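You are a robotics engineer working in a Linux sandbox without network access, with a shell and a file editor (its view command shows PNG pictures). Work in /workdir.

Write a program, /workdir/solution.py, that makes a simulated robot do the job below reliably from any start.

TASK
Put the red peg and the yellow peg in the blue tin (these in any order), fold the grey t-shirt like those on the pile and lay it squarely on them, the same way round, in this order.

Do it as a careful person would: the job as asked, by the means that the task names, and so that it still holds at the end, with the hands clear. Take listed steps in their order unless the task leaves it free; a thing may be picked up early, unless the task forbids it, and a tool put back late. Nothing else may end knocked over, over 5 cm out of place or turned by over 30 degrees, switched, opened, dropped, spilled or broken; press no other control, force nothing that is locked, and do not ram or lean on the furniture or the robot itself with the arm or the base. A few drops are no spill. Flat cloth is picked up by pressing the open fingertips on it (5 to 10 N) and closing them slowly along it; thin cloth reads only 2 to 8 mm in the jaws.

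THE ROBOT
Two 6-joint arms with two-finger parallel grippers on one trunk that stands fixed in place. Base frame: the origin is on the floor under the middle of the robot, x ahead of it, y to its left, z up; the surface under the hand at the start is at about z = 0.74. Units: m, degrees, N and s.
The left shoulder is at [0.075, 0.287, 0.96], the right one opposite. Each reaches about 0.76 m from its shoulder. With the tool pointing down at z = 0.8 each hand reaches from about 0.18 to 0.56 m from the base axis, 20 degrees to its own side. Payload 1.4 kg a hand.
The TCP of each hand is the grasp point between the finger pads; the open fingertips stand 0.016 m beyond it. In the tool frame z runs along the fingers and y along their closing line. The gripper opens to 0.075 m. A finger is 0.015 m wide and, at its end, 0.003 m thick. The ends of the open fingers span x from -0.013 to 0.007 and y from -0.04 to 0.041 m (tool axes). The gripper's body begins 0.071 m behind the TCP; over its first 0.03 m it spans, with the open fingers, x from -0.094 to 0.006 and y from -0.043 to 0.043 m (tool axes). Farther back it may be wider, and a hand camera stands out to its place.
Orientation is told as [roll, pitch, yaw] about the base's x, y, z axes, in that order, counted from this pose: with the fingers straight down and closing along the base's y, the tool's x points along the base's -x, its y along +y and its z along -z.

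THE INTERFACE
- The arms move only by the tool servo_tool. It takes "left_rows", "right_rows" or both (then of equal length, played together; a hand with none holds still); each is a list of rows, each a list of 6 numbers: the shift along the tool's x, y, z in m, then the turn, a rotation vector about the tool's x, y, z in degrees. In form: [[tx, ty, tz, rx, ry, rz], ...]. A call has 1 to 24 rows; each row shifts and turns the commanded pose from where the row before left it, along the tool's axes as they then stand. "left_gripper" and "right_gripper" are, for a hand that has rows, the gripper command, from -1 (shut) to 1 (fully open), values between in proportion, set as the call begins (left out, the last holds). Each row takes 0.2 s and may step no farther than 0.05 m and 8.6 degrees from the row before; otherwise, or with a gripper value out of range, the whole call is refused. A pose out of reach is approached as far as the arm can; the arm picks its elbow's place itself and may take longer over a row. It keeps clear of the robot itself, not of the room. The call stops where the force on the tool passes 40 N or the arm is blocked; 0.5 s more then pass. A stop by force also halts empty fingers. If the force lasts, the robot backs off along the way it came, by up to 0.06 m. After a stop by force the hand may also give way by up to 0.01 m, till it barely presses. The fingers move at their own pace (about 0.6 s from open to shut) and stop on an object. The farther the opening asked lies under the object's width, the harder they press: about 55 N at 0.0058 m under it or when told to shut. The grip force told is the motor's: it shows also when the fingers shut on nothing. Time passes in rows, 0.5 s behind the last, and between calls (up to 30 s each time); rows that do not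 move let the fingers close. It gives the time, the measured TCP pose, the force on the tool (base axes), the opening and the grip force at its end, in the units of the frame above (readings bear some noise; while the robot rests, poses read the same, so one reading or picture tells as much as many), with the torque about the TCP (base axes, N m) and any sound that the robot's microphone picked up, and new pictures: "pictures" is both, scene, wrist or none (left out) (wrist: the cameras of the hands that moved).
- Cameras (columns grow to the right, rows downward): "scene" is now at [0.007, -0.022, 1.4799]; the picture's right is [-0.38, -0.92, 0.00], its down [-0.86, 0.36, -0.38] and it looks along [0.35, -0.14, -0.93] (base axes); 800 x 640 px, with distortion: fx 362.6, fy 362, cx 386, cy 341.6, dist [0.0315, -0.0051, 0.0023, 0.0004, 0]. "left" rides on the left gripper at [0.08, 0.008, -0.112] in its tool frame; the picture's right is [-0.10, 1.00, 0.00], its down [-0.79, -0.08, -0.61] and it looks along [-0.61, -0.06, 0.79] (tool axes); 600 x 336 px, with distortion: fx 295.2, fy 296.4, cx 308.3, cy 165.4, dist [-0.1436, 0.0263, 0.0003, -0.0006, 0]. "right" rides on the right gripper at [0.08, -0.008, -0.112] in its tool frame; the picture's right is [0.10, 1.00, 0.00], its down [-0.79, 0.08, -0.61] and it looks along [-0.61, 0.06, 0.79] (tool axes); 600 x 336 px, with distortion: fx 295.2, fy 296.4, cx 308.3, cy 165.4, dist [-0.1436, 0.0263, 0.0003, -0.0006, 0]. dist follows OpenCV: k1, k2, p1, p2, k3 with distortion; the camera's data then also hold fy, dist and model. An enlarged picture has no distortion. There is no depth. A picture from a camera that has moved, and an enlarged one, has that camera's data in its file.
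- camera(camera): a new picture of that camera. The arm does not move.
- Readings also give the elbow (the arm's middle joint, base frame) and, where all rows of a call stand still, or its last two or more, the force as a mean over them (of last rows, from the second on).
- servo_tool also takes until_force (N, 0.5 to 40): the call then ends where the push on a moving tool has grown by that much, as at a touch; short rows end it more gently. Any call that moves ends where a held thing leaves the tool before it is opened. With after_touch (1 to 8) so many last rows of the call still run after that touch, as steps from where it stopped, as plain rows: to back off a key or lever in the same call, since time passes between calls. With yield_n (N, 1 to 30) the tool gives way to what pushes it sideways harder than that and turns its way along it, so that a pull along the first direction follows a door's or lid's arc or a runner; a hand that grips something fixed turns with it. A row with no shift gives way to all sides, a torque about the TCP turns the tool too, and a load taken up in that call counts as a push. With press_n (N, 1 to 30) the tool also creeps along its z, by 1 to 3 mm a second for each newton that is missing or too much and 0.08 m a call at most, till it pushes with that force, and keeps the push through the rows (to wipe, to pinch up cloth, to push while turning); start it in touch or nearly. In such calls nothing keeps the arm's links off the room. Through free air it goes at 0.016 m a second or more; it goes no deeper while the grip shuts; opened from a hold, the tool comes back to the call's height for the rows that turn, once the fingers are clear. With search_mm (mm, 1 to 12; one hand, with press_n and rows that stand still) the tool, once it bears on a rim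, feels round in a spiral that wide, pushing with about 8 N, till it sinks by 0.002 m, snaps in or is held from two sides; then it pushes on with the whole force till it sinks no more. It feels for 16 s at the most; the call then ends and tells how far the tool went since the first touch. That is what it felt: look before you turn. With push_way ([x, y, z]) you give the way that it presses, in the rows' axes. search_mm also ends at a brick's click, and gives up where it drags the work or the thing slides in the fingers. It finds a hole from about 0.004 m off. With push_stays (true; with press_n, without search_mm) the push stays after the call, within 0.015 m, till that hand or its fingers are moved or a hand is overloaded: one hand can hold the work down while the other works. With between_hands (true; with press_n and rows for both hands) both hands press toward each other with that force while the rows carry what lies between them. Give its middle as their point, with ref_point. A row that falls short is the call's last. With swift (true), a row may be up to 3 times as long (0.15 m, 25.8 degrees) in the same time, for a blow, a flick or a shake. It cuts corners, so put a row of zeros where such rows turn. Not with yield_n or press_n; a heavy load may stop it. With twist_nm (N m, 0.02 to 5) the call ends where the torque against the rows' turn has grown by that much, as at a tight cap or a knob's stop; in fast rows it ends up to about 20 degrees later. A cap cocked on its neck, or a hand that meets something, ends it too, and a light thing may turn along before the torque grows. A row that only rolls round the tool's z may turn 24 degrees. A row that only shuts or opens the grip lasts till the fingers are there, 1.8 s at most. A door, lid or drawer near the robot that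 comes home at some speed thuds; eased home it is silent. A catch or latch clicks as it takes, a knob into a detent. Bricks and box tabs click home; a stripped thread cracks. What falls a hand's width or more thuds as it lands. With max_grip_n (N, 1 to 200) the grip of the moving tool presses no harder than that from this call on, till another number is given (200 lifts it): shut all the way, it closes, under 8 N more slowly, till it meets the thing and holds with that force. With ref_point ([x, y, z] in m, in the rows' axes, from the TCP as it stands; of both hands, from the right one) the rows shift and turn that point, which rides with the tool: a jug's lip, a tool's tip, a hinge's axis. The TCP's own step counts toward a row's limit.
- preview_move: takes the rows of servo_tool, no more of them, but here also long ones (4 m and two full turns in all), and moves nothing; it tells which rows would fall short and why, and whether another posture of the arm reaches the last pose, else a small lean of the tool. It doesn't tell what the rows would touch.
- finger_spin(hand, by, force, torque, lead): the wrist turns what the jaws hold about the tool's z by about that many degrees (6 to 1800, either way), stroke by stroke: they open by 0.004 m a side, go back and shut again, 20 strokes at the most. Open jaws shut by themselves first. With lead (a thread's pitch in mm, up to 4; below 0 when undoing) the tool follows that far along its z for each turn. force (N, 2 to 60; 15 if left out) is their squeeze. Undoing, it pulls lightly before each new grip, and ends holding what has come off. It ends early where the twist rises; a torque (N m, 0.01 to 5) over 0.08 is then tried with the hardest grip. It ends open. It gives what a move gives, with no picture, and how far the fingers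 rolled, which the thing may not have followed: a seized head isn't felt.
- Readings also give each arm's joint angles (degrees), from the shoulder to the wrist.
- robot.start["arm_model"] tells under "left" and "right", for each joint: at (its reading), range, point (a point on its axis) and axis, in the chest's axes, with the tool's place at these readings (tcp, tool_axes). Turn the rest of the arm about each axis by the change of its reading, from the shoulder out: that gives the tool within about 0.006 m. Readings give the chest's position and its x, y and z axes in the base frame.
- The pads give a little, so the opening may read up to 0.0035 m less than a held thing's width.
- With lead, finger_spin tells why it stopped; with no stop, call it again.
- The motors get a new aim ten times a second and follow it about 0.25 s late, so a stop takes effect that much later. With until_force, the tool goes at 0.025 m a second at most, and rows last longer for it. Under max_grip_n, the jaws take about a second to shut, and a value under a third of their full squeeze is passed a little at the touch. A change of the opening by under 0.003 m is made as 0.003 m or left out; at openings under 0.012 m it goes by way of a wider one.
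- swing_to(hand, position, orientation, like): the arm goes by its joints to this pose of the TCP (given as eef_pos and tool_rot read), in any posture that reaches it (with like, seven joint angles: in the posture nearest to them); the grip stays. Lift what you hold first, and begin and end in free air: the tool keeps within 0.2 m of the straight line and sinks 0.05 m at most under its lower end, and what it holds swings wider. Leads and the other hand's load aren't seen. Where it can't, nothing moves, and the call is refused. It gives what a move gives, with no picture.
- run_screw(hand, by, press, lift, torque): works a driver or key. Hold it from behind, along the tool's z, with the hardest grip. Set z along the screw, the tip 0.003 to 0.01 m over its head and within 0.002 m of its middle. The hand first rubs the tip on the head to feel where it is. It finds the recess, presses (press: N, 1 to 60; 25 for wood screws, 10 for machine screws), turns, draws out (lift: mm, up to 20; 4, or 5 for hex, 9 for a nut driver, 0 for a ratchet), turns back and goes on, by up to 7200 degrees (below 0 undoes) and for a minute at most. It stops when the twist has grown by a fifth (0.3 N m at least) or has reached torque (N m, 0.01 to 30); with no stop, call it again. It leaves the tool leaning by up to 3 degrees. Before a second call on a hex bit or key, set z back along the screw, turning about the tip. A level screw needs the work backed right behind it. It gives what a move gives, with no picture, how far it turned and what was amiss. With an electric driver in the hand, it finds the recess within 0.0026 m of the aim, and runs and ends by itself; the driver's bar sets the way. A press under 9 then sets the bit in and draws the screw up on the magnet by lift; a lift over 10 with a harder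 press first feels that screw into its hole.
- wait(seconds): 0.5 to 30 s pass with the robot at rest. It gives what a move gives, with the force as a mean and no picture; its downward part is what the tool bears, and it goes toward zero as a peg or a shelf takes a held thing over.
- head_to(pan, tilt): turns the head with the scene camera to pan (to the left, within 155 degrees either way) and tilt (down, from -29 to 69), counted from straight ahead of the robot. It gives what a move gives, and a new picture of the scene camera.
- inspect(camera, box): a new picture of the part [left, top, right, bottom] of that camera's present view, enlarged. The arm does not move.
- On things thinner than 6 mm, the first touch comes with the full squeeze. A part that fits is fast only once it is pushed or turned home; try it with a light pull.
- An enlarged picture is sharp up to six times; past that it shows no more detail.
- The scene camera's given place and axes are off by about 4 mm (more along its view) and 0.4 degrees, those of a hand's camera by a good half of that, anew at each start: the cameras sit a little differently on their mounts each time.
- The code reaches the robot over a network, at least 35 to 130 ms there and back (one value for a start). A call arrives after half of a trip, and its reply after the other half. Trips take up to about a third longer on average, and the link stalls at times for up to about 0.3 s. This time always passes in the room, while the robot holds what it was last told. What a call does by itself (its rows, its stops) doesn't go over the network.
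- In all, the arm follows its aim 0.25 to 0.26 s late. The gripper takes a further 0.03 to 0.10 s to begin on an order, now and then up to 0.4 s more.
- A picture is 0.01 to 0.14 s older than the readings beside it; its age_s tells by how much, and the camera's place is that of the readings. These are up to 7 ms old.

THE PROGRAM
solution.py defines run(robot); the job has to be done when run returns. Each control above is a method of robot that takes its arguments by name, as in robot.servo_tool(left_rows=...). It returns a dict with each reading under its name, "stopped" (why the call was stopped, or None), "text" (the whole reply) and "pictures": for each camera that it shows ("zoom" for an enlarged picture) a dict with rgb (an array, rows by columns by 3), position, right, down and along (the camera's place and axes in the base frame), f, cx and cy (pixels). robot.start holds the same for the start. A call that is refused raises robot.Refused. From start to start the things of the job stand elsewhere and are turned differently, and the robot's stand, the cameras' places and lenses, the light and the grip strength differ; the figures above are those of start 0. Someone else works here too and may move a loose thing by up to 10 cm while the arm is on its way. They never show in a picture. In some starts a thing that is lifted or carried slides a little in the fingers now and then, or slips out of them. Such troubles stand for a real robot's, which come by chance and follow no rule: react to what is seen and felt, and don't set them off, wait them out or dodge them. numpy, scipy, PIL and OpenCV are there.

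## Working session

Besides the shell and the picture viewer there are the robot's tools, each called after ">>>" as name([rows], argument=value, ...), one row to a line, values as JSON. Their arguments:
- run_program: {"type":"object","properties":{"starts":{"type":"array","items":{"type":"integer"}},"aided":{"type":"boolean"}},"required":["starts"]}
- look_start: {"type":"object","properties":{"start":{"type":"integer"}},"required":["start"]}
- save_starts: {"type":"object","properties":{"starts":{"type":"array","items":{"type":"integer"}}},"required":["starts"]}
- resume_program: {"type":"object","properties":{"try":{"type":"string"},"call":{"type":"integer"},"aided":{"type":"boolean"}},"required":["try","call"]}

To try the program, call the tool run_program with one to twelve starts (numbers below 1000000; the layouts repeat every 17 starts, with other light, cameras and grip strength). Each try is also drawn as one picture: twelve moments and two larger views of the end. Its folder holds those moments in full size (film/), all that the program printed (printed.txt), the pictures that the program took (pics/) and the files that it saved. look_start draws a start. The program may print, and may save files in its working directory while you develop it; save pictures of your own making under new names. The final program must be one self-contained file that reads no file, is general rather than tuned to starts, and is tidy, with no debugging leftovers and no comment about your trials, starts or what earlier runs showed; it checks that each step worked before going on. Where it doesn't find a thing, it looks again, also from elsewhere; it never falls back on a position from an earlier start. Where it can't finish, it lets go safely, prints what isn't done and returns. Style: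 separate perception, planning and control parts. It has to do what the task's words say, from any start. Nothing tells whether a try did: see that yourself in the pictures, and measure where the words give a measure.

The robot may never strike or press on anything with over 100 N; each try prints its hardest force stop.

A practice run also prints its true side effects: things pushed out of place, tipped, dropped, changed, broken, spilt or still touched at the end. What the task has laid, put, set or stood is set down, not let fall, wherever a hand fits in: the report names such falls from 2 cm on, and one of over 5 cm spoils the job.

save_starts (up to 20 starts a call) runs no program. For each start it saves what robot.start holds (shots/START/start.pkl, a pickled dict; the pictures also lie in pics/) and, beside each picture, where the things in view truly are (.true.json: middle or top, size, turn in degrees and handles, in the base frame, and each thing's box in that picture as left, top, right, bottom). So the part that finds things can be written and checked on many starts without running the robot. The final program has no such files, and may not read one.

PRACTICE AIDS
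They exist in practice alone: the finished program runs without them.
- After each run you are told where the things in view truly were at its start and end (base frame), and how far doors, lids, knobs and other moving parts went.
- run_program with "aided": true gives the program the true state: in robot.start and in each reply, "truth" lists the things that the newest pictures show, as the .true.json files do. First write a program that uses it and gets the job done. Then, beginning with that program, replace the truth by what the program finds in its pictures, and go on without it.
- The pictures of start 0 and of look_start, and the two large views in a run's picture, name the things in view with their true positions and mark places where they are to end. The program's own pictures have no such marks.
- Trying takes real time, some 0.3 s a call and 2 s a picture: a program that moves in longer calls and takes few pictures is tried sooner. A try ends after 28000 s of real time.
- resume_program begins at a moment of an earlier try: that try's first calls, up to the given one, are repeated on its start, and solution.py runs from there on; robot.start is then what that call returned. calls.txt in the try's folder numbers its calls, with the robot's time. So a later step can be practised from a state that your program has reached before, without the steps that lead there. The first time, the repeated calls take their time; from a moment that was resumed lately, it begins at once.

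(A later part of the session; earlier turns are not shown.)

```bash
cd /workdir && cat src/5_job.py
```

```text
# ======================================================================================
# The job
# ======================================================================================

class Job:
    """The steps of the job. Each looks before it acts and checks what came of it."""

    PEG_HAND = "left"

    def __init__(self, robot):
        self.arms, self.eyes = Arms(robot), Eyes(robot)
        self.tin = None         # the inside of the tin
        self.shirt = None       # the frame at the shirt's hem, while its sides are folded
        self.bundle = None      # the shirt's rectangle after that, with u towards the collar
        self.pile = None

    def survey(self, name, finder, place=None, radius=0.35):
        self.arms.park()
        return self.eyes.find(name, finder, place, radius)

    # ------------------------------------------------------------------------ pegs

    def locate_tin(self):
        rough = self.tin or self.survey("blue tin", find_tin)
        self.tin = self.survey("blue tin", find_tin, rough.origin, 0.22)

    def peg_is_stowed(self, colour):
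        self.locate_tin()
        return peg_is_in_tin(self.eyes.close_up(self.tin.origin, 0.15), colour, self.tin)

    def stow_peg(self, colour, lane):
        for _ in range(4):
            if self.peg_is_stowed(colour):
                return
            try:
                self.set_peg_down(colour, self.pick_peg(colour), lane)
            except Setback as setback:
                print(f"{colour} peg: {setback}")
                self.make_safe()
        if not self.peg_is_stowed(colour):
            raise Setback(f"the {colour} peg is not in the tin")

    def pick_peg(self, colour):
        hand, arms = self.PEG_HAND, self.arms
        name = colour + " peg"
        peg = self.survey(name, lambda picture: find_peg(picture, colour),
                          (self.tin.origin + [0.2, 0.1]) / 2, 0.35)
        for _ in range(3):
            grasp = plan_peg_grasp(hand, peg, self.tin)
            arms.travel({hand: grasp.raised(0.045)}, height=TABLE + 0.07, grips={hand: 0.04})
            seen = find_peg(arms.look(hand), colour)
            if seen is None:
                raise Setback("it is not under the hand")
            aside = abs(peg.to_own(seen.origin)[1]) + 0.001 * abs(wrap(seen.yaw - peg.yaw, 180))
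            peg, moved = seen, aside > 0.03 or distance(seen.origin, peg.origin) > 0.03
            if not moved:
                break
        grasp = plan_peg_grasp(hand, peg, self.tin)
        arms.go({hand: grasp.raised(0.02)}, rest=1)
        arms.touch_down(hand, grasp, 3)
        if arms.pose(hand).tip[2] > TABLE + 0.02:
            raise Setback("a finger came down on something")
        arms.error[hand][2] += TABLE - arms.pose(hand).tip[2]
        arms.go({hand: arms.pose(hand).raised(0.004)})
        arms.stay([hand], grips={hand: 0})
        if arms.opening(hand) < 0.005:
            raise Setback("the fingers missed it")
        return HeldPeg.taken(peg, arms.pose(hand))

    def set_peg_down(self, colour, held, lane):
        hand, arms = self.PEG_HAND, self.arms
        tin, height = self.tin, TIN_RIM + 0.025
        for _ in range(3):
            yaw, tilt, _ = plan_peg_release(hand, tin, held, lane).angles
            lookout = hand_pose(hand, at_height(tin.origin - 0.125 * direction(yaw), height),
                                yaw, tilt - 12)
            arms.travel({hand: lookout}, height=height, step=0.03)
            picture, read = arms.look(hand), arms.reading(hand)
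            if arms.opening(hand) < 0.005:
                raise Setback("it slipped out of the fingers")
            slid = peg_in_hand(picture, colour, read.tcp + read.axes @ held.middle, read.axes @ held.axes[0])
            held = held.slid(slid or 0)
            seen = tin_from_hand(picture, read.tip, tin)
            if seen is None:
                raise Setback("the tin is not ahead of the hand")
            tin, moved = seen, distance(seen.origin, tin.origin) > 0.035
            if not moved:
                break
        arms.error[hand][:2] = 0
        release = plan_peg_release(hand, tin, held, lane)
        lowest = (release.tcp + held.corners @ release.axes.T)[:, 2].min()
        above = release.raised(max(0, TIN_RIM + 0.012 - min(lowest, release.tip[2])))
        arms.go({hand: above})
        arms.go({hand: release}, step=0.012)
        arms.settle({hand: release})
        arms.stay([hand], grips={hand: arms.opening(hand) + 0.012})
        arms.go({hand: within_reach(hand, above.shifted(-0.01 * release.axes[:, 2]))})
        arms.travel({hand: lookout.raised(0.06)})

    # ------------------------------------------------------------------------ cloth

    def take_hold(self, pinches, opening, outline, radius):
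        """Pinch the cloth at these poses, after setting each hand right by what its camera shows."""
        arms = self.arms
        for hand, pose in pinches.items():
            arms.travel({hand: within_reach(hand, pose.raised(0.04))}, grips={hand: opening})
            error = hand_error(arms.look(hand), arms.reading(hand).tip, outline, radius)
            if error is not None:
                arms.correct(hand, error)
            inward = at_height(direction(heading(outline.middle - pose.tip[:2])), 0)
            if not any(arms.pinch(hand, pose.shifted(deeper * inward), opening)
                       for deeper in (0, 0.005, 0.012)):
                raise Setback(f"the {hand} hand got no hold of the shirt")

    def carry(self, paths, step=0.02):
        self.arms.follow(paths, step=step, grips={hand: 0 for hand in paths})
        for hand in paths:
            if not self.arms.holds(hand):
                raise Setback(f"the shirt slipped out of the {hand} hand")

    def lay(self, paths, aways, step=0.02):
        self.carry(paths, step)
        self.arms.settle({hand: path[-1] for hand, path in paths.items()})
        self.arms.let_go(aways)

    def fold_left_side(self):
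        rough, _ = self.survey("flat shirt", find_flat_shirt)
        self.shirt, outline = self.survey("flat shirt", find_flat_shirt,
                                          rough.to_base([SHIRT_LENGTH / 2, 0]), 0.4)
        place = plan_work_place(self.shirt, self.tin)
        pinches = plan_side_pinches(self.shirt, "left")
        self.take_hold(pinches, SIDE_OPENING, outline, 0.4)
        paths = plan_left_fold(self.shirt, place, pinches)
        self.shirt = place
        self.lay(paths, {hand: place.axes[1] * -0.02 for hand in SIDE})

    def fold_right_side(self):
        self.shirt, outline, left_fold = self.survey(
            "half-folded shirt", lambda picture: find_half_folded_shirt(picture, self.shirt),
            self.shirt.to_base([SHIRT_LENGTH / 2, -0.05]), 0.38)
        pinches = plan_side_pinches(self.shirt, "right")
        self.take_hold(pinches, SIDE_OPENING, outline, 0.4)
        middle = self.shirt.to_base([NECK / 2, left_fold.mean() - FOLDED_SIZE[1] / 2])
        self.bundle = Box(middle, self.shirt.yaw, np.array([NECK, FOLDED_SIZE[1]]))
        self.lay(plan_right_fold(self.shirt, left_fold, pinches),
                 {hand: self.shirt.axes[1] * 0.02 for hand in SIDE})

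    def locate_bundle(self, z=TABLE + 3 * LAYER):
        self.bundle, outline = self.survey(
            "folded shirt", lambda picture: find_bundle(picture, self.bundle, z),
            self.bundle.origin, self.bundle.size[0] / 2 + 0.16)
        return outline

    def fold_hem_up(self):
        outline = self.locate_bundle(TABLE + 2 * LAYER)
        strip = self.bundle
        hem = -strip.size[0] / 2
        pinches = plan_end_pinches(outline, -strip.axes[0], 0.022, 0.01)
        tips = strip.to_own([pose.tip for pose in pinches.values()])
        half_span, lane = np.ptp(tips[:, 1]) / 2 + 0.005, Frame(strip.to_base([0, tips[:, 1].mean()]), strip.yaw)
        self.take_hold(pinches, 0.05, outline, 0.25)
        height, top = 0.27, hem + 0.22 - strip.to_base([hem, 0])[0]
        self.carry(plan_both_hands(lane, [(hem + 0.015, TABLE + 0.05), (hem + 0.01, TABLE + 0.16), (top, TABLE + height)],
                                   half_span, [(-88, 25, 0), (-88, 28, 5), (-88, 32, 12)]), step=0.025)
        expected = Frame(lane.to_base([top + NECK - hanging_loss(height, 0.06), 0]), lane.yaw)
        neck = find_neck(self.eyes.close_up(expected.origin, 0.2), expected) or expected
        end, reach = SHIRT_LENGTH - NECK - 0.035, FOLDED_SIZE[0] - 0.025
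        profile = [(end - reach * (1 + direction(angle)[0]), TABLE + 0.015 + 0.9 * reach * direction(angle)[1])
                   for angle in (90, 115, 140, 160, 176)]
        self.bundle = Box(neck.to_base([SHIRT_LENGTH - NECK - FOLDED_SIZE[0] / 2, 0]), neck.yaw, FOLDED_SIZE)
        self.lay(plan_both_hands(neck, profile, half_span, np.linspace((-88, 25, 0), (-85, 27, -15), 5)),
                 {hand: neck.axes[0] * 0.02 for hand in SIDE}, step=0.025)

    def turn_round(self):
        """Turn the bundle on the table till its fold is the far edge."""
        self.locate_bundle()
        for _ in range(3):
            bundle = self.bundle
            hand = min(SIDE, key=lambda hand: distance(bundle.origin, SHOULDER[hand]))
            turn = wrap(180 - bundle.yaw)
            if abs(turn) < 15:
                return
            if abs(turn) > 150:
                turn = -SIDE[hand] * ((-SIDE[hand] * turn) % 360)
            goal = np.array([TWIST_X, -0.05 if hand == "right" else 0.02])
            stroke = turn + np.sign(turn) * min(12, 0.3 * abs(turn))
            first = azimuth(hand, (bundle.origin + goal) / 2) - stroke / 2
            path = [Pose(at_height(bundle.origin + min(1, 2 * share) * (goal - bundle.origin), TABLE + 0.015),
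                         tool_axes(first + share * stroke)) for share in np.linspace(0, 1, 9)]
            self.arms.push_along(hand, path)
            self.bundle = Box(goal, 180.0, bundle.size)
            self.locate_bundle()
        raise Setback("the folded shirt did not turn round")

    def turn_over(self):
        """Lift the bundle by the corners of its fold and lay it down towards the robot, face up."""
        outline = self.locate_bundle()
        bundle = self.bundle
        pinches = {}
        for hand, side in SIDE.items():
            outward = direction(bundle.yaw + 180 + 45 * side)
            pinches[hand] = edge_pinch(hand, outline.extreme(outward), outward, 15)
        self.take_hold(pinches, EDGE_OPENING, outline, 0.2)
        half_span = distance(*(self.arms.pose(hand).tip for hand in SIDE)) / 2
        lane = Frame(np.array([0, np.clip(bundle.origin[1], -0.12, -0.04)]), 0.0)
        edge = max(PLATE_FRONT + 0.1, find_table_edge(self.eyes.overview, lane.origin[1]) + 0.04)
        start = bundle.origin[0] + bundle.size[0] / 2
        up = [(start - 0.01, 0.06), (start, 0.17), (edge + 0.31, 0.3)]
        down = [(edge + 0.29, 0.275), (edge + 0.22, 0.195), (edge + 0.14, 0.12), (edge + 0.06, 0.05), (edge, 0.025)]
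        for profile, last in ((up, False), (down, True)):
            paths = plan_both_hands(lane, [(x, TABLE + h) for x, h in profile], half_span,
                                    [(-42, 18, 0)] * len(profile))
            if last:
                self.bundle = Box(lane.to_base([edge - 0.015 + bundle.size[0] / 2, 0]), 0.0, bundle.size)
                self.lay(paths, {hand: 0.017 * direction(135 * side) for hand, side in SIDE.items()})
            else:
                self.carry(paths, step=0.025)

    def locate_pile(self):
        def finder(picture):
            return find_pile(picture, self.bundle.origin)
        rough = self.pile or self.survey("pile", finder, self.bundle.origin - [0, 0.25], 0.5)[0]
        self.pile, outline = self.survey("pile", finder, rough.origin, 0.28)
        return outline

    def bring_beside_pile(self):
        """Slide the bundle to where its diagonal is in line with the pile's."""
        hand = "right"
        self.locate_pile()
        goal = self.pile.to_base(FOLDED_SIZE + 0.01)
        for _ in range(3):
            self.locate_bundle()
            bundle = self.bundle
            turn = wrap(self.pile.yaw - bundle.yaw)
            if distance(bundle.origin, goal) < 0.035 and abs(turn) < 12:
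                return
            yaw, tilt, _ = hand_pose(hand, at_height(goal, TABLE + 0.04), azimuth(hand, goal), 10, level=True).angles
            own = self.pile.to_own(bundle.origin)
            corner = self.pile.to_base([max(own[0], FOLDED_SIZE[0]), max(own[1], FOLDED_SIZE[1] + 0.02)])
            stops = [bundle.origin, (corner + (bundle.origin + goal) / 2) / 2,
                     goal + 0.012 * direction(heading(goal - bundle.origin))]
            path = [hand_pose(hand, at_height(stop, TABLE + 0.015), yaw - turn * (1 - share), tilt, level=True)
                    for stop, share in zip(stops, (0, 0.5, 1))]
            self.arms.push_along(hand, path, force=5)
            self.bundle = Box(goal, self.pile.yaw, bundle.size)

    def draw_onto_pile(self):
        """Draw the bundle onto the pile along their common diagonal, by its near corner."""
        hand, pile = "right", self.pile
        outline = self.locate_bundle()
        bundle = self.bundle
        outward = direction(heading(bundle.corner((-1, -1)) - bundle.origin))
        pinch = edge_pinch(hand, outline.extreme(outward), outward, 10)
        self.take_hold({hand: pinch}, EDGE_OPENING, outline, 0.2)
        pull = direction(heading(pile.to_base(-bundle.size) - pile.origin))
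        end = pile.to_base(-bundle.size / 2) - 0.022 * pull
        start = pinch.tip[:2] + 0.025 * pull
        tips = at_height(np.linspace(start, end, 4), PILE_TOP + 0.022)
        path = hand_path(hand, tips, pinch.angles, (heading(pull) + 90, 25, 8))
        self.bundle = Box(pile.origin, pile.yaw, bundle.size)
        self.lay({hand: path}, {hand: 0.017 * pull}, step=0.015)

    # ------------------------------------------------------------------------ all of it

    def make_safe(self):
        """Set down what the hands hold, let go of it and park."""
        arms = self.arms
        holding = [hand for hand in SIDE if arms.holds(hand) and arms.opening(hand) < 0.024]
        try:
            for hand in holding:
                pose = arms.pose(hand)
                arms.go({hand: pose.raised(min(0, TABLE + 0.02 - pose.tip[2]))})
        except Setback:
            pass
        arms.let_go({hand: np.zeros(2) for hand in SIDE}, opening=0.04)
        arms.park()

    def steps(self):
        return (("put the red peg in the tin", lambda: self.stow_peg("red", 1)),
                ("put the yellow peg in the tin", lambda: self.stow_peg("yellow", -1)),
                ("fold the shirt's left side in", self.fold_left_side),
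                ("fold its right side in", self.fold_right_side),
                ("fold its hem up", self.fold_hem_up),
                ("turn it round", self.turn_round),
                ("turn it face up", self.turn_over),
                ("bring it beside the pile", self.bring_beside_pile),
                ("lay it on the pile", self.draw_onto_pile))


def run(robot):
    job = Job(robot)
    steps = job.steps()
    for index, (_, step) in enumerate(steps):
        try:
            step()
        except (Setback, robot.Refused) as setback:
            print(f"Stopped: {setback}. Not done: {'; '.join(name for name, _ in steps[index:])}.")
            job.make_safe()
            return
    job.arms.park()
```

```bash
cd /workdir && cat src/4_act.py
```

```text
# ======================================================================================
# Control
# ======================================================================================

class Arms:
    """Moves the hands. Poses are true ones: the readings' known error is allowed for."""

    MOST_ROWS = 24

    def __init__(self, robot):
        self.robot, self.reply = robot, robot.start
        self.error = {hand: np.zeros(3) for hand in SIDE}

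    def reading(self, hand):
        roll, pitch, yaw = self.reply[hand + "_tool_rot"]
        axes = tool_axes(yaw, -pitch, roll)
        return Pose(np.array(self.reply[hand + "_eef_pos"]) + tip_offset(axes), axes)

    def pose(self, hand):
        read = self.reading(hand)
        return read.shifted(self.error[hand] + sag(hand, read.tip))

    def opening(self, hand):
        return self.reply[hand + "_grip_width"]

    def holds(self, hand):
        return self.opening(hand) > 0.0008

    def correct(self, hand, shift):
        """Take note that the fingertips truly lie that far from where they are read."""
        read = self.reading(hand)
        self.error[hand] = shift - sag(hand, read.tip)

    def look(self, hand):
        return Picture(self.robot.camera(camera=hand)["pictures"][hand])

    def _play(self, rows, grips, **options):
        """Play the rows; tell how many were done before one fell short."""
        grips = {hand + "_gripper": float(np.clip(2 * width / FULL_OPENING - 1, -1, 1))
                 for hand, width in (grips or {}).items()}
        count = len(next(iter(rows.values())))
        for first in range(0, count, self.MOST_ROWS):
            part = {hand + "_rows": rows[hand][first:first + self.MOST_ROWS] for hand in rows}
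            self.reply = self.robot.servo_tool(**part, **grips, **options)
            if self.reply["stopped"]:
                raise Setback(f"a move was stopped ({self.reply['stopped']})")
            short = re.search(r"as far as the arm can: row (\d+)", self.reply["text"])
            if short:
                return first + int(short.group(1)) - 1
        return count

    def _rows(self, stages, step, turn):
        """The rows from where the hands have got to through the stages, and each row's stage."""
        now = {hand: self.reading(hand) for hand in stages[0]}
        rows, stage_of_row = {hand: [] for hand in now}, []
        for index, stage in enumerate(stages):
            goals = {hand: goal.shifted(-self.error[hand] - sag(hand, goal.tip))
                     for hand, goal in stage.items()}
            count = int(np.ceil(max(max(np.linalg.norm(goal.tcp - now[hand].tcp) / step,
                                        np.linalg.norm(now[hand].turn_to(goal)) / turn, 1)
                                    for hand, goal in goals.items())))
            for hand, goal in goals.items():
                poses = [now[hand].towards(goal, share) for share in np.linspace(0, 1, count + 1)]
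                rows[hand] += [np.r_[(b.tcp - a.tcp) @ a.axes, a.turn_to(b)].tolist()
                               for a, b in zip(poses, poses[1:])]
            stage_of_row += [index] * count
            now = goals
        return rows, stage_of_row

    def follow(self, paths, step=0.025, turn=7.0, grips=None, rest=0, **options):
        """Move the hands through their poses together; a pose that they can't reach is left out."""
        stages = [dict(zip(paths, goals)) for goals in zip(*paths.values())]
        while stages:
            rows, stage_of_row = self._rows(stages, step, turn)
            done = self._play({hand: rows[hand] + [[0] * 6] * rest for hand in rows}, grips, **options)
            stages = stages[stage_of_row[done] + 1:] if done < len(stage_of_row) else []
        for hand, path in paths.items():
            if np.linalg.norm(self.pose(hand).tip - path[-1].tip) > 0.04:
                raise Setback(f"the {hand} hand did not get where it was sent")

    def go(self, goals, **options):
        self.follow({hand: [goal] for hand, goal in goals.items()}, **options)

    def settle(self, goals):
        """Take out what the soft joints have left of the way to the goals."""
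        if any(np.linalg.norm(self.pose(hand).tip - goal.tip) > 0.003 for hand, goal in goals.items()):
            self.go(goals)

    def stay(self, hands, rows=1, grips=None, **options):
        self._play({hand: [[0] * 6] * rows for hand in hands}, grips, **options)

    def travel(self, goals, height=TRAVEL_HEIGHT, step=0.04, grips=None):
        paths = {hand: route(hand, self.pose(hand), goal, height) for hand, goal in goals.items()}
        self.follow(paths, step=step, turn=8.0, grips=grips)

    def park(self):
        self.error = {hand: np.zeros(3) for hand in SIDE}
        away = {hand: pose for hand, pose in PARKED.items()
                if np.linalg.norm(self.pose(hand).tip - pose.tip) > 0.03}
        if away:
            self.travel(away)

    def pressing(self, hand, force):
        """The options of a call that keeps the hand pressed down."""
        return {"press_n": force, "push_way": (-self.reading(hand).axes[2]).tolist()}

    def touch_down(self, hand, pose, force):
        """Bring the fingertips down on what lies at the pose, till they sink no more."""
        self.go({hand: pose.raised(0.004)}, rest=3, **self.pressing(hand, force))
        for _ in range(4):
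            before = self.pose(hand).tip[2]
            self.stay([hand], 2, **self.pressing(hand, force))
            if before - self.pose(hand).tip[2] < 0.003:
                return
        raise Setback(f"the {hand} hand found nothing to press on")

    def pinch(self, hand, pose, opening):
        """Press the open fingertips on cloth and close them along it; tell whether they hold."""
        self.go({hand: pose.raised(0.016)}, grips={hand: opening}, rest=1)
        for _ in range(2):
            if distance(self.pose(hand).tip, pose.tip) > 0.004:
                self.go({hand: pose.raised(0.014)}, rest=1)
        self.touch_down(hand, pose, 7)
        self.error[hand][2] += TABLE + 0.003 - self.pose(hand).tip[2]
        for width in (0.03, 0.012):
            if width < opening - 0.015:
                self.stay([hand], grips={hand: width}, **self.pressing(hand, 7))
        self.stay([hand], grips={hand: 0})
        return self.holds(hand)

    def let_go(self, aways, opening=0.028):
        """Open the hands and draw them out of the cloth, each its own way."""
        self.stay(aways, grips={hand: opening for hand in aways})
        paths = {}
        for hand, away in aways.items():
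            out = self.pose(hand).shifted(at_height(away, 0.008))
            paths[hand] = [within_reach(hand, out), within_reach(hand, out.raised(0.06))]
        self.follow(paths)

    def push_along(self, hand, path, force=6):
        """Press the open fingertips on a bundle and take it along the path over the table."""
        self.travel({hand: path[0].raised(0.025)}, grips={hand: FULL_OPENING})
        self.touch_down(hand, path[0], force)
        sunk = self.pose(hand).tip[2] - path[0].tip[2]
        self.follow({hand: [pose.raised(sunk) for pose in path[1:]]}, step=0.015, turn=6.0,
                    **self.pressing(hand, force))
        self.go({hand: within_reach(hand, self.pose(hand).raised(0.06))})
```

```bash
cd /workdir && cat src/3_plan.py
```

```text
# ======================================================================================
# Planning
# ======================================================================================

UPPER_ARM, FOREARM, ELBOW_OFFSET = 0.264, 0.2522, 13.8
WRIST_LINK, WRIST_TO_TCP = 0.074, np.array([0.044, 0, 0.1663])
# The outermost points of a hand in its tool frame: its camera, then its body's corners.
HAND_CORNERS = np.array([(x, side * y, z) for x, y, z in
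                         ((0.097, 0.01, -0.128), (-0.092, 0.061, -0.061), (0.005, 0.061, -0.059))
                         for side in (-1, 1)])
HAND_CAMERA, CAMERA_RADIUS = np.array([0.08, 0, -0.112]), 0.035
WRIST_ROOM = 0.13           # between a wrist and the other arm
TRAVEL_HEIGHT = 0.85
GOOD_MARGIN = 10


def azimuth(hand, point):
    return heading(np.asarray(point)[:2] - SHOULDER[hand][:2])


def sag(hand, tip):
    """How far a stretched arm hangs below its readings."""
    return np.array([0, 0, -0.03 * max(0.0, distance(tip, SHOULDER[hand]) - 0.3)])


def grid(*ranges):
    return [values.ravel() for values in np.meshgrid(*ranges, indexing="ij")]


def reach_margin(hand, tcp, axes):
    """The least of the mm left to the arm's full stretch and the degrees left to a joint's stop."""
    wrist = tcp - axes @ WRIST_TO_TCP - SHOULDER[hand]
    radius = np.linalg.norm(wrist[..., :2], axis=-1)
    outward = at_height(wrist[..., :2] / radius[..., None], 0)
    fingers, back = axes[..., 2], -axes[..., 0]
    pitch = np.arctan2(-(fingers * outward).sum(-1), -fingers[..., 2])
    sideways = np.arcsin(np.clip(np.cross(outward, fingers)[..., 2], -1, 1))
    ahead = np.cos(pitch)[..., None] * outward - np.sin(pitch)[..., None] * [0, 0, 1]
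    roll = np.arctan2((back * np.cross(ahead, fingers)).sum(-1), (back * ahead).sum(-1))
    out, up = radius + WRIST_LINK * np.sin(pitch) - 0.02, wrist[..., 2] + WRIST_LINK * np.cos(pitch)
    span = np.hypot(out, up)

    def angle_between(a, b, opposite):
        return np.arccos(np.clip((a * a + b * b - opposite ** 2) / (2 * a * b), -1, 1))

    shoulder = np.degrees(np.arctan2(out, up) - angle_between(UPPER_ARM, span, FOREARM))
    elbow = 180 - np.degrees(angle_between(UPPER_ARM, FOREARM, span)) + ELBOW_OFFSET
    bend = 180 + np.degrees(pitch) - shoulder - elbow
    return np.min([1000 * (UPPER_ARM + FOREARM - span), 175 - elbow, 88 - np.abs(bend),
                   88 - np.abs(np.degrees(sideways)), 118 - np.abs(np.degrees(roll))], axis=0)


def hand_corners(tcp, axes):
    return tcp[..., None, :] + np.einsum("...ij,kj->...ki", axes, HAND_CORNERS)


def plate_clearance(tcp, axes):
    x, y, z = np.moveaxis(hand_corners(tcp, axes), -1, 0)
    return np.max([x - PLATE_FRONT, z - PLATE_TOP, np.abs(y) - PLATE_HALF_WIDTH], axis=0).min(axis=-1)


def table_clearance(tcp, axes):
    camera = (tcp + axes @ HAND_CAMERA)[..., 2] - CAMERA_RADIUS
    return np.minimum(camera, hand_corners(tcp, axes)[..., 2].min(axis=-1) - 0.012) - TABLE


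def shortfall(hand, tcp, axes, margin=GOOD_MARGIN):
    """By how much poses miss being well within reach and clear all round; zero if they don't."""
    clearance = np.minimum(plate_clearance(tcp, axes) - 0.014, table_clearance(tcp, axes))
    return np.maximum(0, margin - reach_margin(hand, tcp, axes)) + 1000 * np.maximum(0, -clearance)


def hand_pose(hand, tip, yaw, tilt, roll=0.0, level=False, partner=None, under=None):
    """The workable pose with the fingertips at tip that is nearest to these angles.

    With level, the roll is kept, so that both fingertips meet the cloth. With partner, the
    place of the other hand's fingertips, the hand keeps to its own half of the room between.
    With under, the pose of the other hand, the wrist keeps clear of the arm that reaches past.
    """
    tip = np.asarray(tip, float)
    turns, tilts, rolls = grid(np.arange(-45, 46, 5), np.arange(-24, 49, 2),
                               [0] if level else np.arange(-32, 33, 4))
    axes = tool_axes(yaw + turns, tilt + tilts, roll + rolls)
    tcp = tip - tip_offset(axes)
    cost = (turns / 12) ** 2 + (tilts / 12) ** 2 + (rolls / 10) ** 2 + shortfall(hand, tcp, axes)
    if partner is not None:
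        across = (hand_corners(tcp, axes) - tip)[..., :2] @ direction(heading(partner[:2] - tip[:2]))
        cost += 1000 * np.maximum(0, across.max(axis=1) - distance(partner, tip) / 2)
    if under is not None:
        arm = Frame(SHOULDER[OTHER[hand]][:2], azimuth(OTHER[hand], under.tcp - under.axes @ WRIST_TO_TCP))
        cost += 1000 * np.maximum(0, WRIST_ROOM - SIDE[hand] * arm.to_own(tcp - axes @ WRIST_TO_TCP)[:, 1])
    return Pose(tip, axes[np.argmin(cost)])


def within_reach(hand, pose):
    """The pose, drawn towards the shoulder and away from the plate as far as needed."""
    inward = -0.004 * at_height(direction(azimuth(hand, pose.tip)), 0)
    while distance(pose.tip, SHOULDER[hand]) > 0.3 and reach_margin(hand, pose.tcp, pose.axes) < 4:
        pose = pose.shifted(inward)
    while plate_clearance(pose.tcp, pose.axes) < 0.01:
        pose = pose.shifted([0.003, 0, 0.002])
    return pose


def route(hand, start, goal, height=TRAVEL_HEIGHT, steps=8):
    """A way up to a free height, round the shoulder without swinging wide, and down to the goal."""
    def polar(pose):
        bearing = azimuth(hand, pose.tip)
        yaw, tilt, roll = pose.angles
        return np.array([bearing, distance(pose.tip, SHOULDER[hand]), max(pose.tip[2], height),
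                         wrap(yaw - bearing), tilt, roll])

    poses, side = [], SIDE[hand]
    widest = max(side * start.tip[1], side * goal.tip[1], 0.45)
    for bearing, radius, z, yaw, tilt, roll in np.linspace(polar(start), polar(goal), steps + 1):
        outward = side * direction(bearing)[1]
        if outward > 0:
            radius = min(radius, (widest - side * SHOULDER[hand][1]) / outward)
        tip = at_height(SHOULDER[hand][:2] + radius * direction(bearing), z)
        poses.append(within_reach(hand, Pose(tip, tool_axes(bearing + yaw, tilt, roll))))
    return poses + [goal]


# Where the arms hide nothing from the scene camera.
PARKED = {"left": Pose(np.array([0.25, 0.42, 0.985]), tool_axes(20, 10)),
          "right": Pose(np.array([0.07, -0.57, 0.965]), tool_axes(-88, 10))}


# ---------------------------------------------------------------------------- pegs

@dataclass(frozen=True)
class HeldPeg:
    """A peg's middle and its axes (along, across, up), in the tool frame."""
    middle: np.ndarray
    axes: np.ndarray

    @staticmethod
    def taken(peg, pose):
        yaw = pose.angles[0]
        along = direction(yaw + wrap(peg.yaw - yaw, 180))
        lengthwise = at_height(direction(yaw), 0)
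        reach = (peg.origin - pose.tcp[:2]) @ along
        middle = reach * lengthwise + [0, 0, TABLE + PEG_SIZE[2] / 2 - pose.tcp[2]]
        axes = np.array([lengthwise, np.cross([0, 0, 1], lengthwise), [0, 0, 1]])
        return HeldPeg(middle @ pose.axes, axes @ pose.axes)

    @property
    def corners(self):
        signs = np.transpose(grid((-1, 1), (-1, 1), (-1, 1)))
        return self.middle + (signs * PEG_SIZE / 2) @ self.axes

    def slid(self, by):
        return HeldPeg(self.middle + by * self.axes[0], self.axes)


def plan_peg_grasp(hand, peg, tin):
    """A grasp across the peg; the farther the tin, the flatter, and the nearer to one end."""
    far = distance(tin.origin, SHOULDER[hand])
    tilt = np.interp(far, [0.5, 0.6, 0.7], [10, 22, 30])
    from_middle = np.interp(far, [0.6, 0.74], [0, 0.022])
    yaws, tilts, rolls = grid((peg.yaw, peg.yaw + 180), np.arange(0, 41, 2), np.arange(-20, 21, 4))
    axes = tool_axes(yaws, tilts, rolls)
    fingers = axes[:, :, 2]
    beyond = fingers[:, :2] * (PEG_SIZE[2] / 2 - 0.003) / -fingers[:, 2:]
    tips = at_height(peg.origin - from_middle * direction(yaws).T + beyond, TABLE + 0.003)
    tcp = tips - tip_offset(axes)
    best = np.argmin(((tilts - tilt) / 12) ** 2 + (rolls / 5) ** 2
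                     + (wrap(yaws - azimuth(hand, peg.origin)) / 60) ** 2
                     + shortfall(hand, tcp, axes) + shortfall(hand, tcp + [0, 0, 0.04], axes, 2))
    return Pose(tips[best], axes[best])


def plan_peg_release(hand, tin, held, lane):
    """The pose that brings the held peg lowest and clearest into the tin; lane picks its half."""
    turns, tilts, nearer, aside = grid(np.arange(-45, 46, 5), np.arange(8, 65, 2),
                                       np.arange(0, 0.03, 0.004), np.arange(0, 0.017, 0.004))
    yaws = azimuth(hand, tin.origin) + turns
    axes = tool_axes(yaws, tilts)
    along, across = direction(yaws).T, direction(yaws + 90).T
    spots = tin.origin - nearer[:, None] * along + lane * aside[:, None] * across
    footprint = np.stack([spots + a * PEG_SIZE[0] / 2 * along + b * PEG_SIZE[1] / 2 * across
                          for a in (-1, 1) for b in (-1, 1)], axis=1)
    room = (TIN_INSIDE / 2 - np.abs(tin.to_own(footprint))).min(axis=(1, 2))

    fingers = np.transpose(grid([0.007], [-0.016, 0.016], np.arange(0.016, -0.07, -0.006)))
    tcp = at_height(spots, TIN_FLOOR) - axes @ held.middle
    points = tcp[:, None] + np.einsum("nij,kj->nki", axes, np.vstack([held.corners, fingers]))
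    inside = (np.abs(tin.to_own(points)) < TIN_INSIDE / 2 - 0.002).all(axis=-1)
    fall = (np.where(inside, TIN_FLOOR, TIN_RIM) + 0.004 - points[..., 2]).max(axis=1)
    fall += np.maximum(0, -0.008 - table_clearance(tcp + fall[:, None] * [0, 0, 1], axes))
    tcp[:, 2] += fall
    stretch = np.maximum(0, 6 - reach_margin(hand, tcp, axes))
    best = np.argmax(1000 * (np.minimum(room, 0.013) + 0.25 * aside - 0.15 * fall) - stretch)
    return Pose(tcp[best] + tip_offset(axes[best]) - 0.005 * at_height(along[best], 0), axes[best])


# ---------------------------------------------------------------------------- folding

# Where the sides are pinched, in the shirt's frame (left side).
SLEEVE_GRIP, HEM_GRIP = np.array([0.37, 0.262]), np.array([0.03, 0.173])
SIDE_OPENING, EDGE_OPENING = 0.04, 0.055
GATHERED = 0.014            # the cloth is held this far inside the middle of a pinch
FOLD_ANGLES = (30, 60, 90, 120, 150, 170)


def plan_work_place(shirt, tin):
    """Where the shirt is to lie for folding: both hands reach both sides, clear of the tin."""
    fold = FOLDED_SIZE[1] / 2
    sleeve_v = SLEEVE_GRIP[1] - GATHERED - 2 * fold
    reached = (("left", (SLEEVE_GRIP[0], -sleeve_v)), ("left", HEM_GRIP * [1, -1]),
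               ("right", (SLEEVE_GRIP[0], sleeve_v)))
    nearest = max(PLATE_FRONT + 0.065, shirt.origin[0] - 0.02)
    options = []
    for x, y in zip(*grid(nearest + np.arange(0, 0.021, 0.005), np.arange(-0.2, 0.1, 0.005))):
        place = Frame(np.array([x, y]), 0.0)
        cost = sum(max(0, distance(place.to_base(point), SHOULDER[hand]) - 0.58) ** 2
                   for hand, point in reached)
        pull = place.origin - shirt.origin
        cost += 3 * max(0, 2.2 * pull[0] - pull[1]) ** 2     # a pull at the side must go sideways
        if tin is not None:
            corners = place.to_own(tin_shell(tin))
            strip = Box(np.array([SHIRT_LENGTH / 2 - 0.01, -0.2]), 0, np.array([SHIRT_LENGTH - 0.02, 0.4 + 2 * fold]))
            cost += 100 * max(0, 0.025 - signed_distance(strip.polygon, corners).min()) ** 2
        options.append((cost, place))
    return min(options, key=lambda option: option[0])[1]


def hanging_loss(height, tautness=0.12):
    """How much nearer than its length a dragged cloth's edge is when it is held that high."""
    length = np.sqrt(height ** 2 + 2 * tautness * height)
    return length - tautness * np.arcsinh(length / tautness)


def flap_arc(shirt, grip, fold_v, angles):
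    """The points through which a pinched spot of the shirt passes over the fold line."""
    side = np.sign(fold_v)
    radius = abs(grip[1]) - GATHERED - abs(fold_v)
    return [at_height(shirt.to_base([grip[0], fold_v + side * radius * direction(angle)[0]]),
                      TABLE + 0.006 + 0.87 * radius * direction(angle)[1]) for angle in angles]


def hand_path(hand, tips, first, last, under=None):
    """Poses through tips, with the hand's angles going over from first to last."""
    angles = np.linspace(first, last, len(tips) + 1)[1:]
    return [hand_pose(hand, tip, *wanted, under=other)
            for tip, wanted, other in zip(tips, angles, under or [None] * len(tips))]


def plan_side_pinches(shirt, hand):
    """The pinches on that hand's side of the shirt: the other hand's at the hem, its own at the sleeve."""
    sleeve_angles, hem_angles = {"left": ((-18, 20), (0, -25)), "right": ((18, 22), (-45, 20))}[hand]
    sleeve_tip, hem_tip = at_height(shirt.to_base([SLEEVE_GRIP, HEM_GRIP] * np.array([1, SIDE[hand]])), TABLE)
    sleeve = hand_pose(hand, sleeve_tip, *sleeve_angles, level=True)
    return {OTHER[hand]: hand_pose(OTHER[hand], hem_tip, *hem_angles, level=True, under=sleeve), hand: sleeve}


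def plan_left_fold(shirt, place, pinches):
    """Lift the left side, drag the shirt to its place by it, and fold it in."""
    jobs = {"left": (SLEEVE_GRIP, (0.372, 0.222), 0.115, 0.107, (-15, 28, 0), (-30, 40, 0)),
            "right": (HEM_GRIP, (0.034, 0.149), 0.04, 0.1, (5, -5, 35), (5, -5, 45))}
    paths = {}
    for hand, (grip, held, height, fold, dragging, laying) in jobs.items():
        start = shirt.to_base([grip[0], grip[1] - hanging_loss(height)])
        drag = at_height(np.linspace(start, place.to_base(held), 3), TABLE + height)
        arc = flap_arc(place, grip, fold, FOLD_ANGLES[2:])
        paths[hand] = (hand_path(hand, drag, pinches[hand].angles, dragging)
                       + hand_path(hand, arc, dragging, laying))
    return paths


def plan_right_fold(shirt, left_fold, pinches):
    """Fold the right side in, so that the strip is as wide as the shirts of the pile."""
    fold = np.clip(np.interp(SLEEVE_GRIP[0], [0, NECK], left_fold) - FOLDED_SIZE[1], -0.125, -0.095)
    sleeve = hand_path("right", flap_arc(shirt, SLEEVE_GRIP, fold, FOLD_ANGLES),
                       pinches["right"].angles, (30, 40, 0))
    hem = hand_path("left", flap_arc(shirt, HEM_GRIP, -0.092, FOLD_ANGLES),
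                    pinches["left"].angles, (35, -15, -30), under=sleeve)
    return {"left": hem, "right": sleeve}


def edge_pinch(hand, point, outward, tilt, inside=0.012, lean=7, partner=None):
    """A pinch over a thick edge: one finger on the table outside it and one on the cloth."""
    bearing = azimuth(hand, point)
    yaw = bearing + wrap(heading(outward) + 90 - bearing, 180)
    outer_finger = np.sign(direction(yaw + 90) @ outward)
    tip = at_height(point - inside * outward, TABLE + 0.008)
    return hand_pose(hand, tip, yaw, tilt, -lean * outer_finger, level=True, partner=partner)


def plan_end_pinches(outline, outward, from_side, inside, splay=0, lean=7):
    """Pinches for both hands over the end of a bundle that faces that way, next to its corners."""
    leftward = direction(wrap(heading(outward), 180) + 90)
    corners = {hand: outline.extreme((outward + side * leftward) / np.sqrt(2)) for hand, side in SIDE.items()}
    points = {}
    for hand, side in SIDE.items():
        across = corners[hand] @ leftward - side * from_side
        near = np.abs(outline.contour @ leftward - across) < 0.008
        points[hand] = across * leftward + (outline.contour[near] @ outward).max() * outward
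    pinches = {}
    for hand, side in SIDE.items():
        way = direction(heading(outward + side * np.tan(np.radians(splay)) * leftward))
        pinches[hand] = edge_pinch(hand, points[hand], way, 25, inside, lean, points[OTHER[hand]])
    return pinches


def plan_both_hands(frame, profile, half_span, angles):
    """Paths side by side along a frame's u; profile and the left hand's angles go by waypoint."""
    return {hand: [hand_pose(hand, at_height(frame.to_base([u, side * half_span]), z),
                             side * yaw + frame.yaw, tilt, side * roll,
                             partner=frame.to_base([u, -side * half_span]))
                   for (u, z), (yaw, tilt, roll) in zip(profile, angles)]
            for hand, side in SIDE.items()}
```

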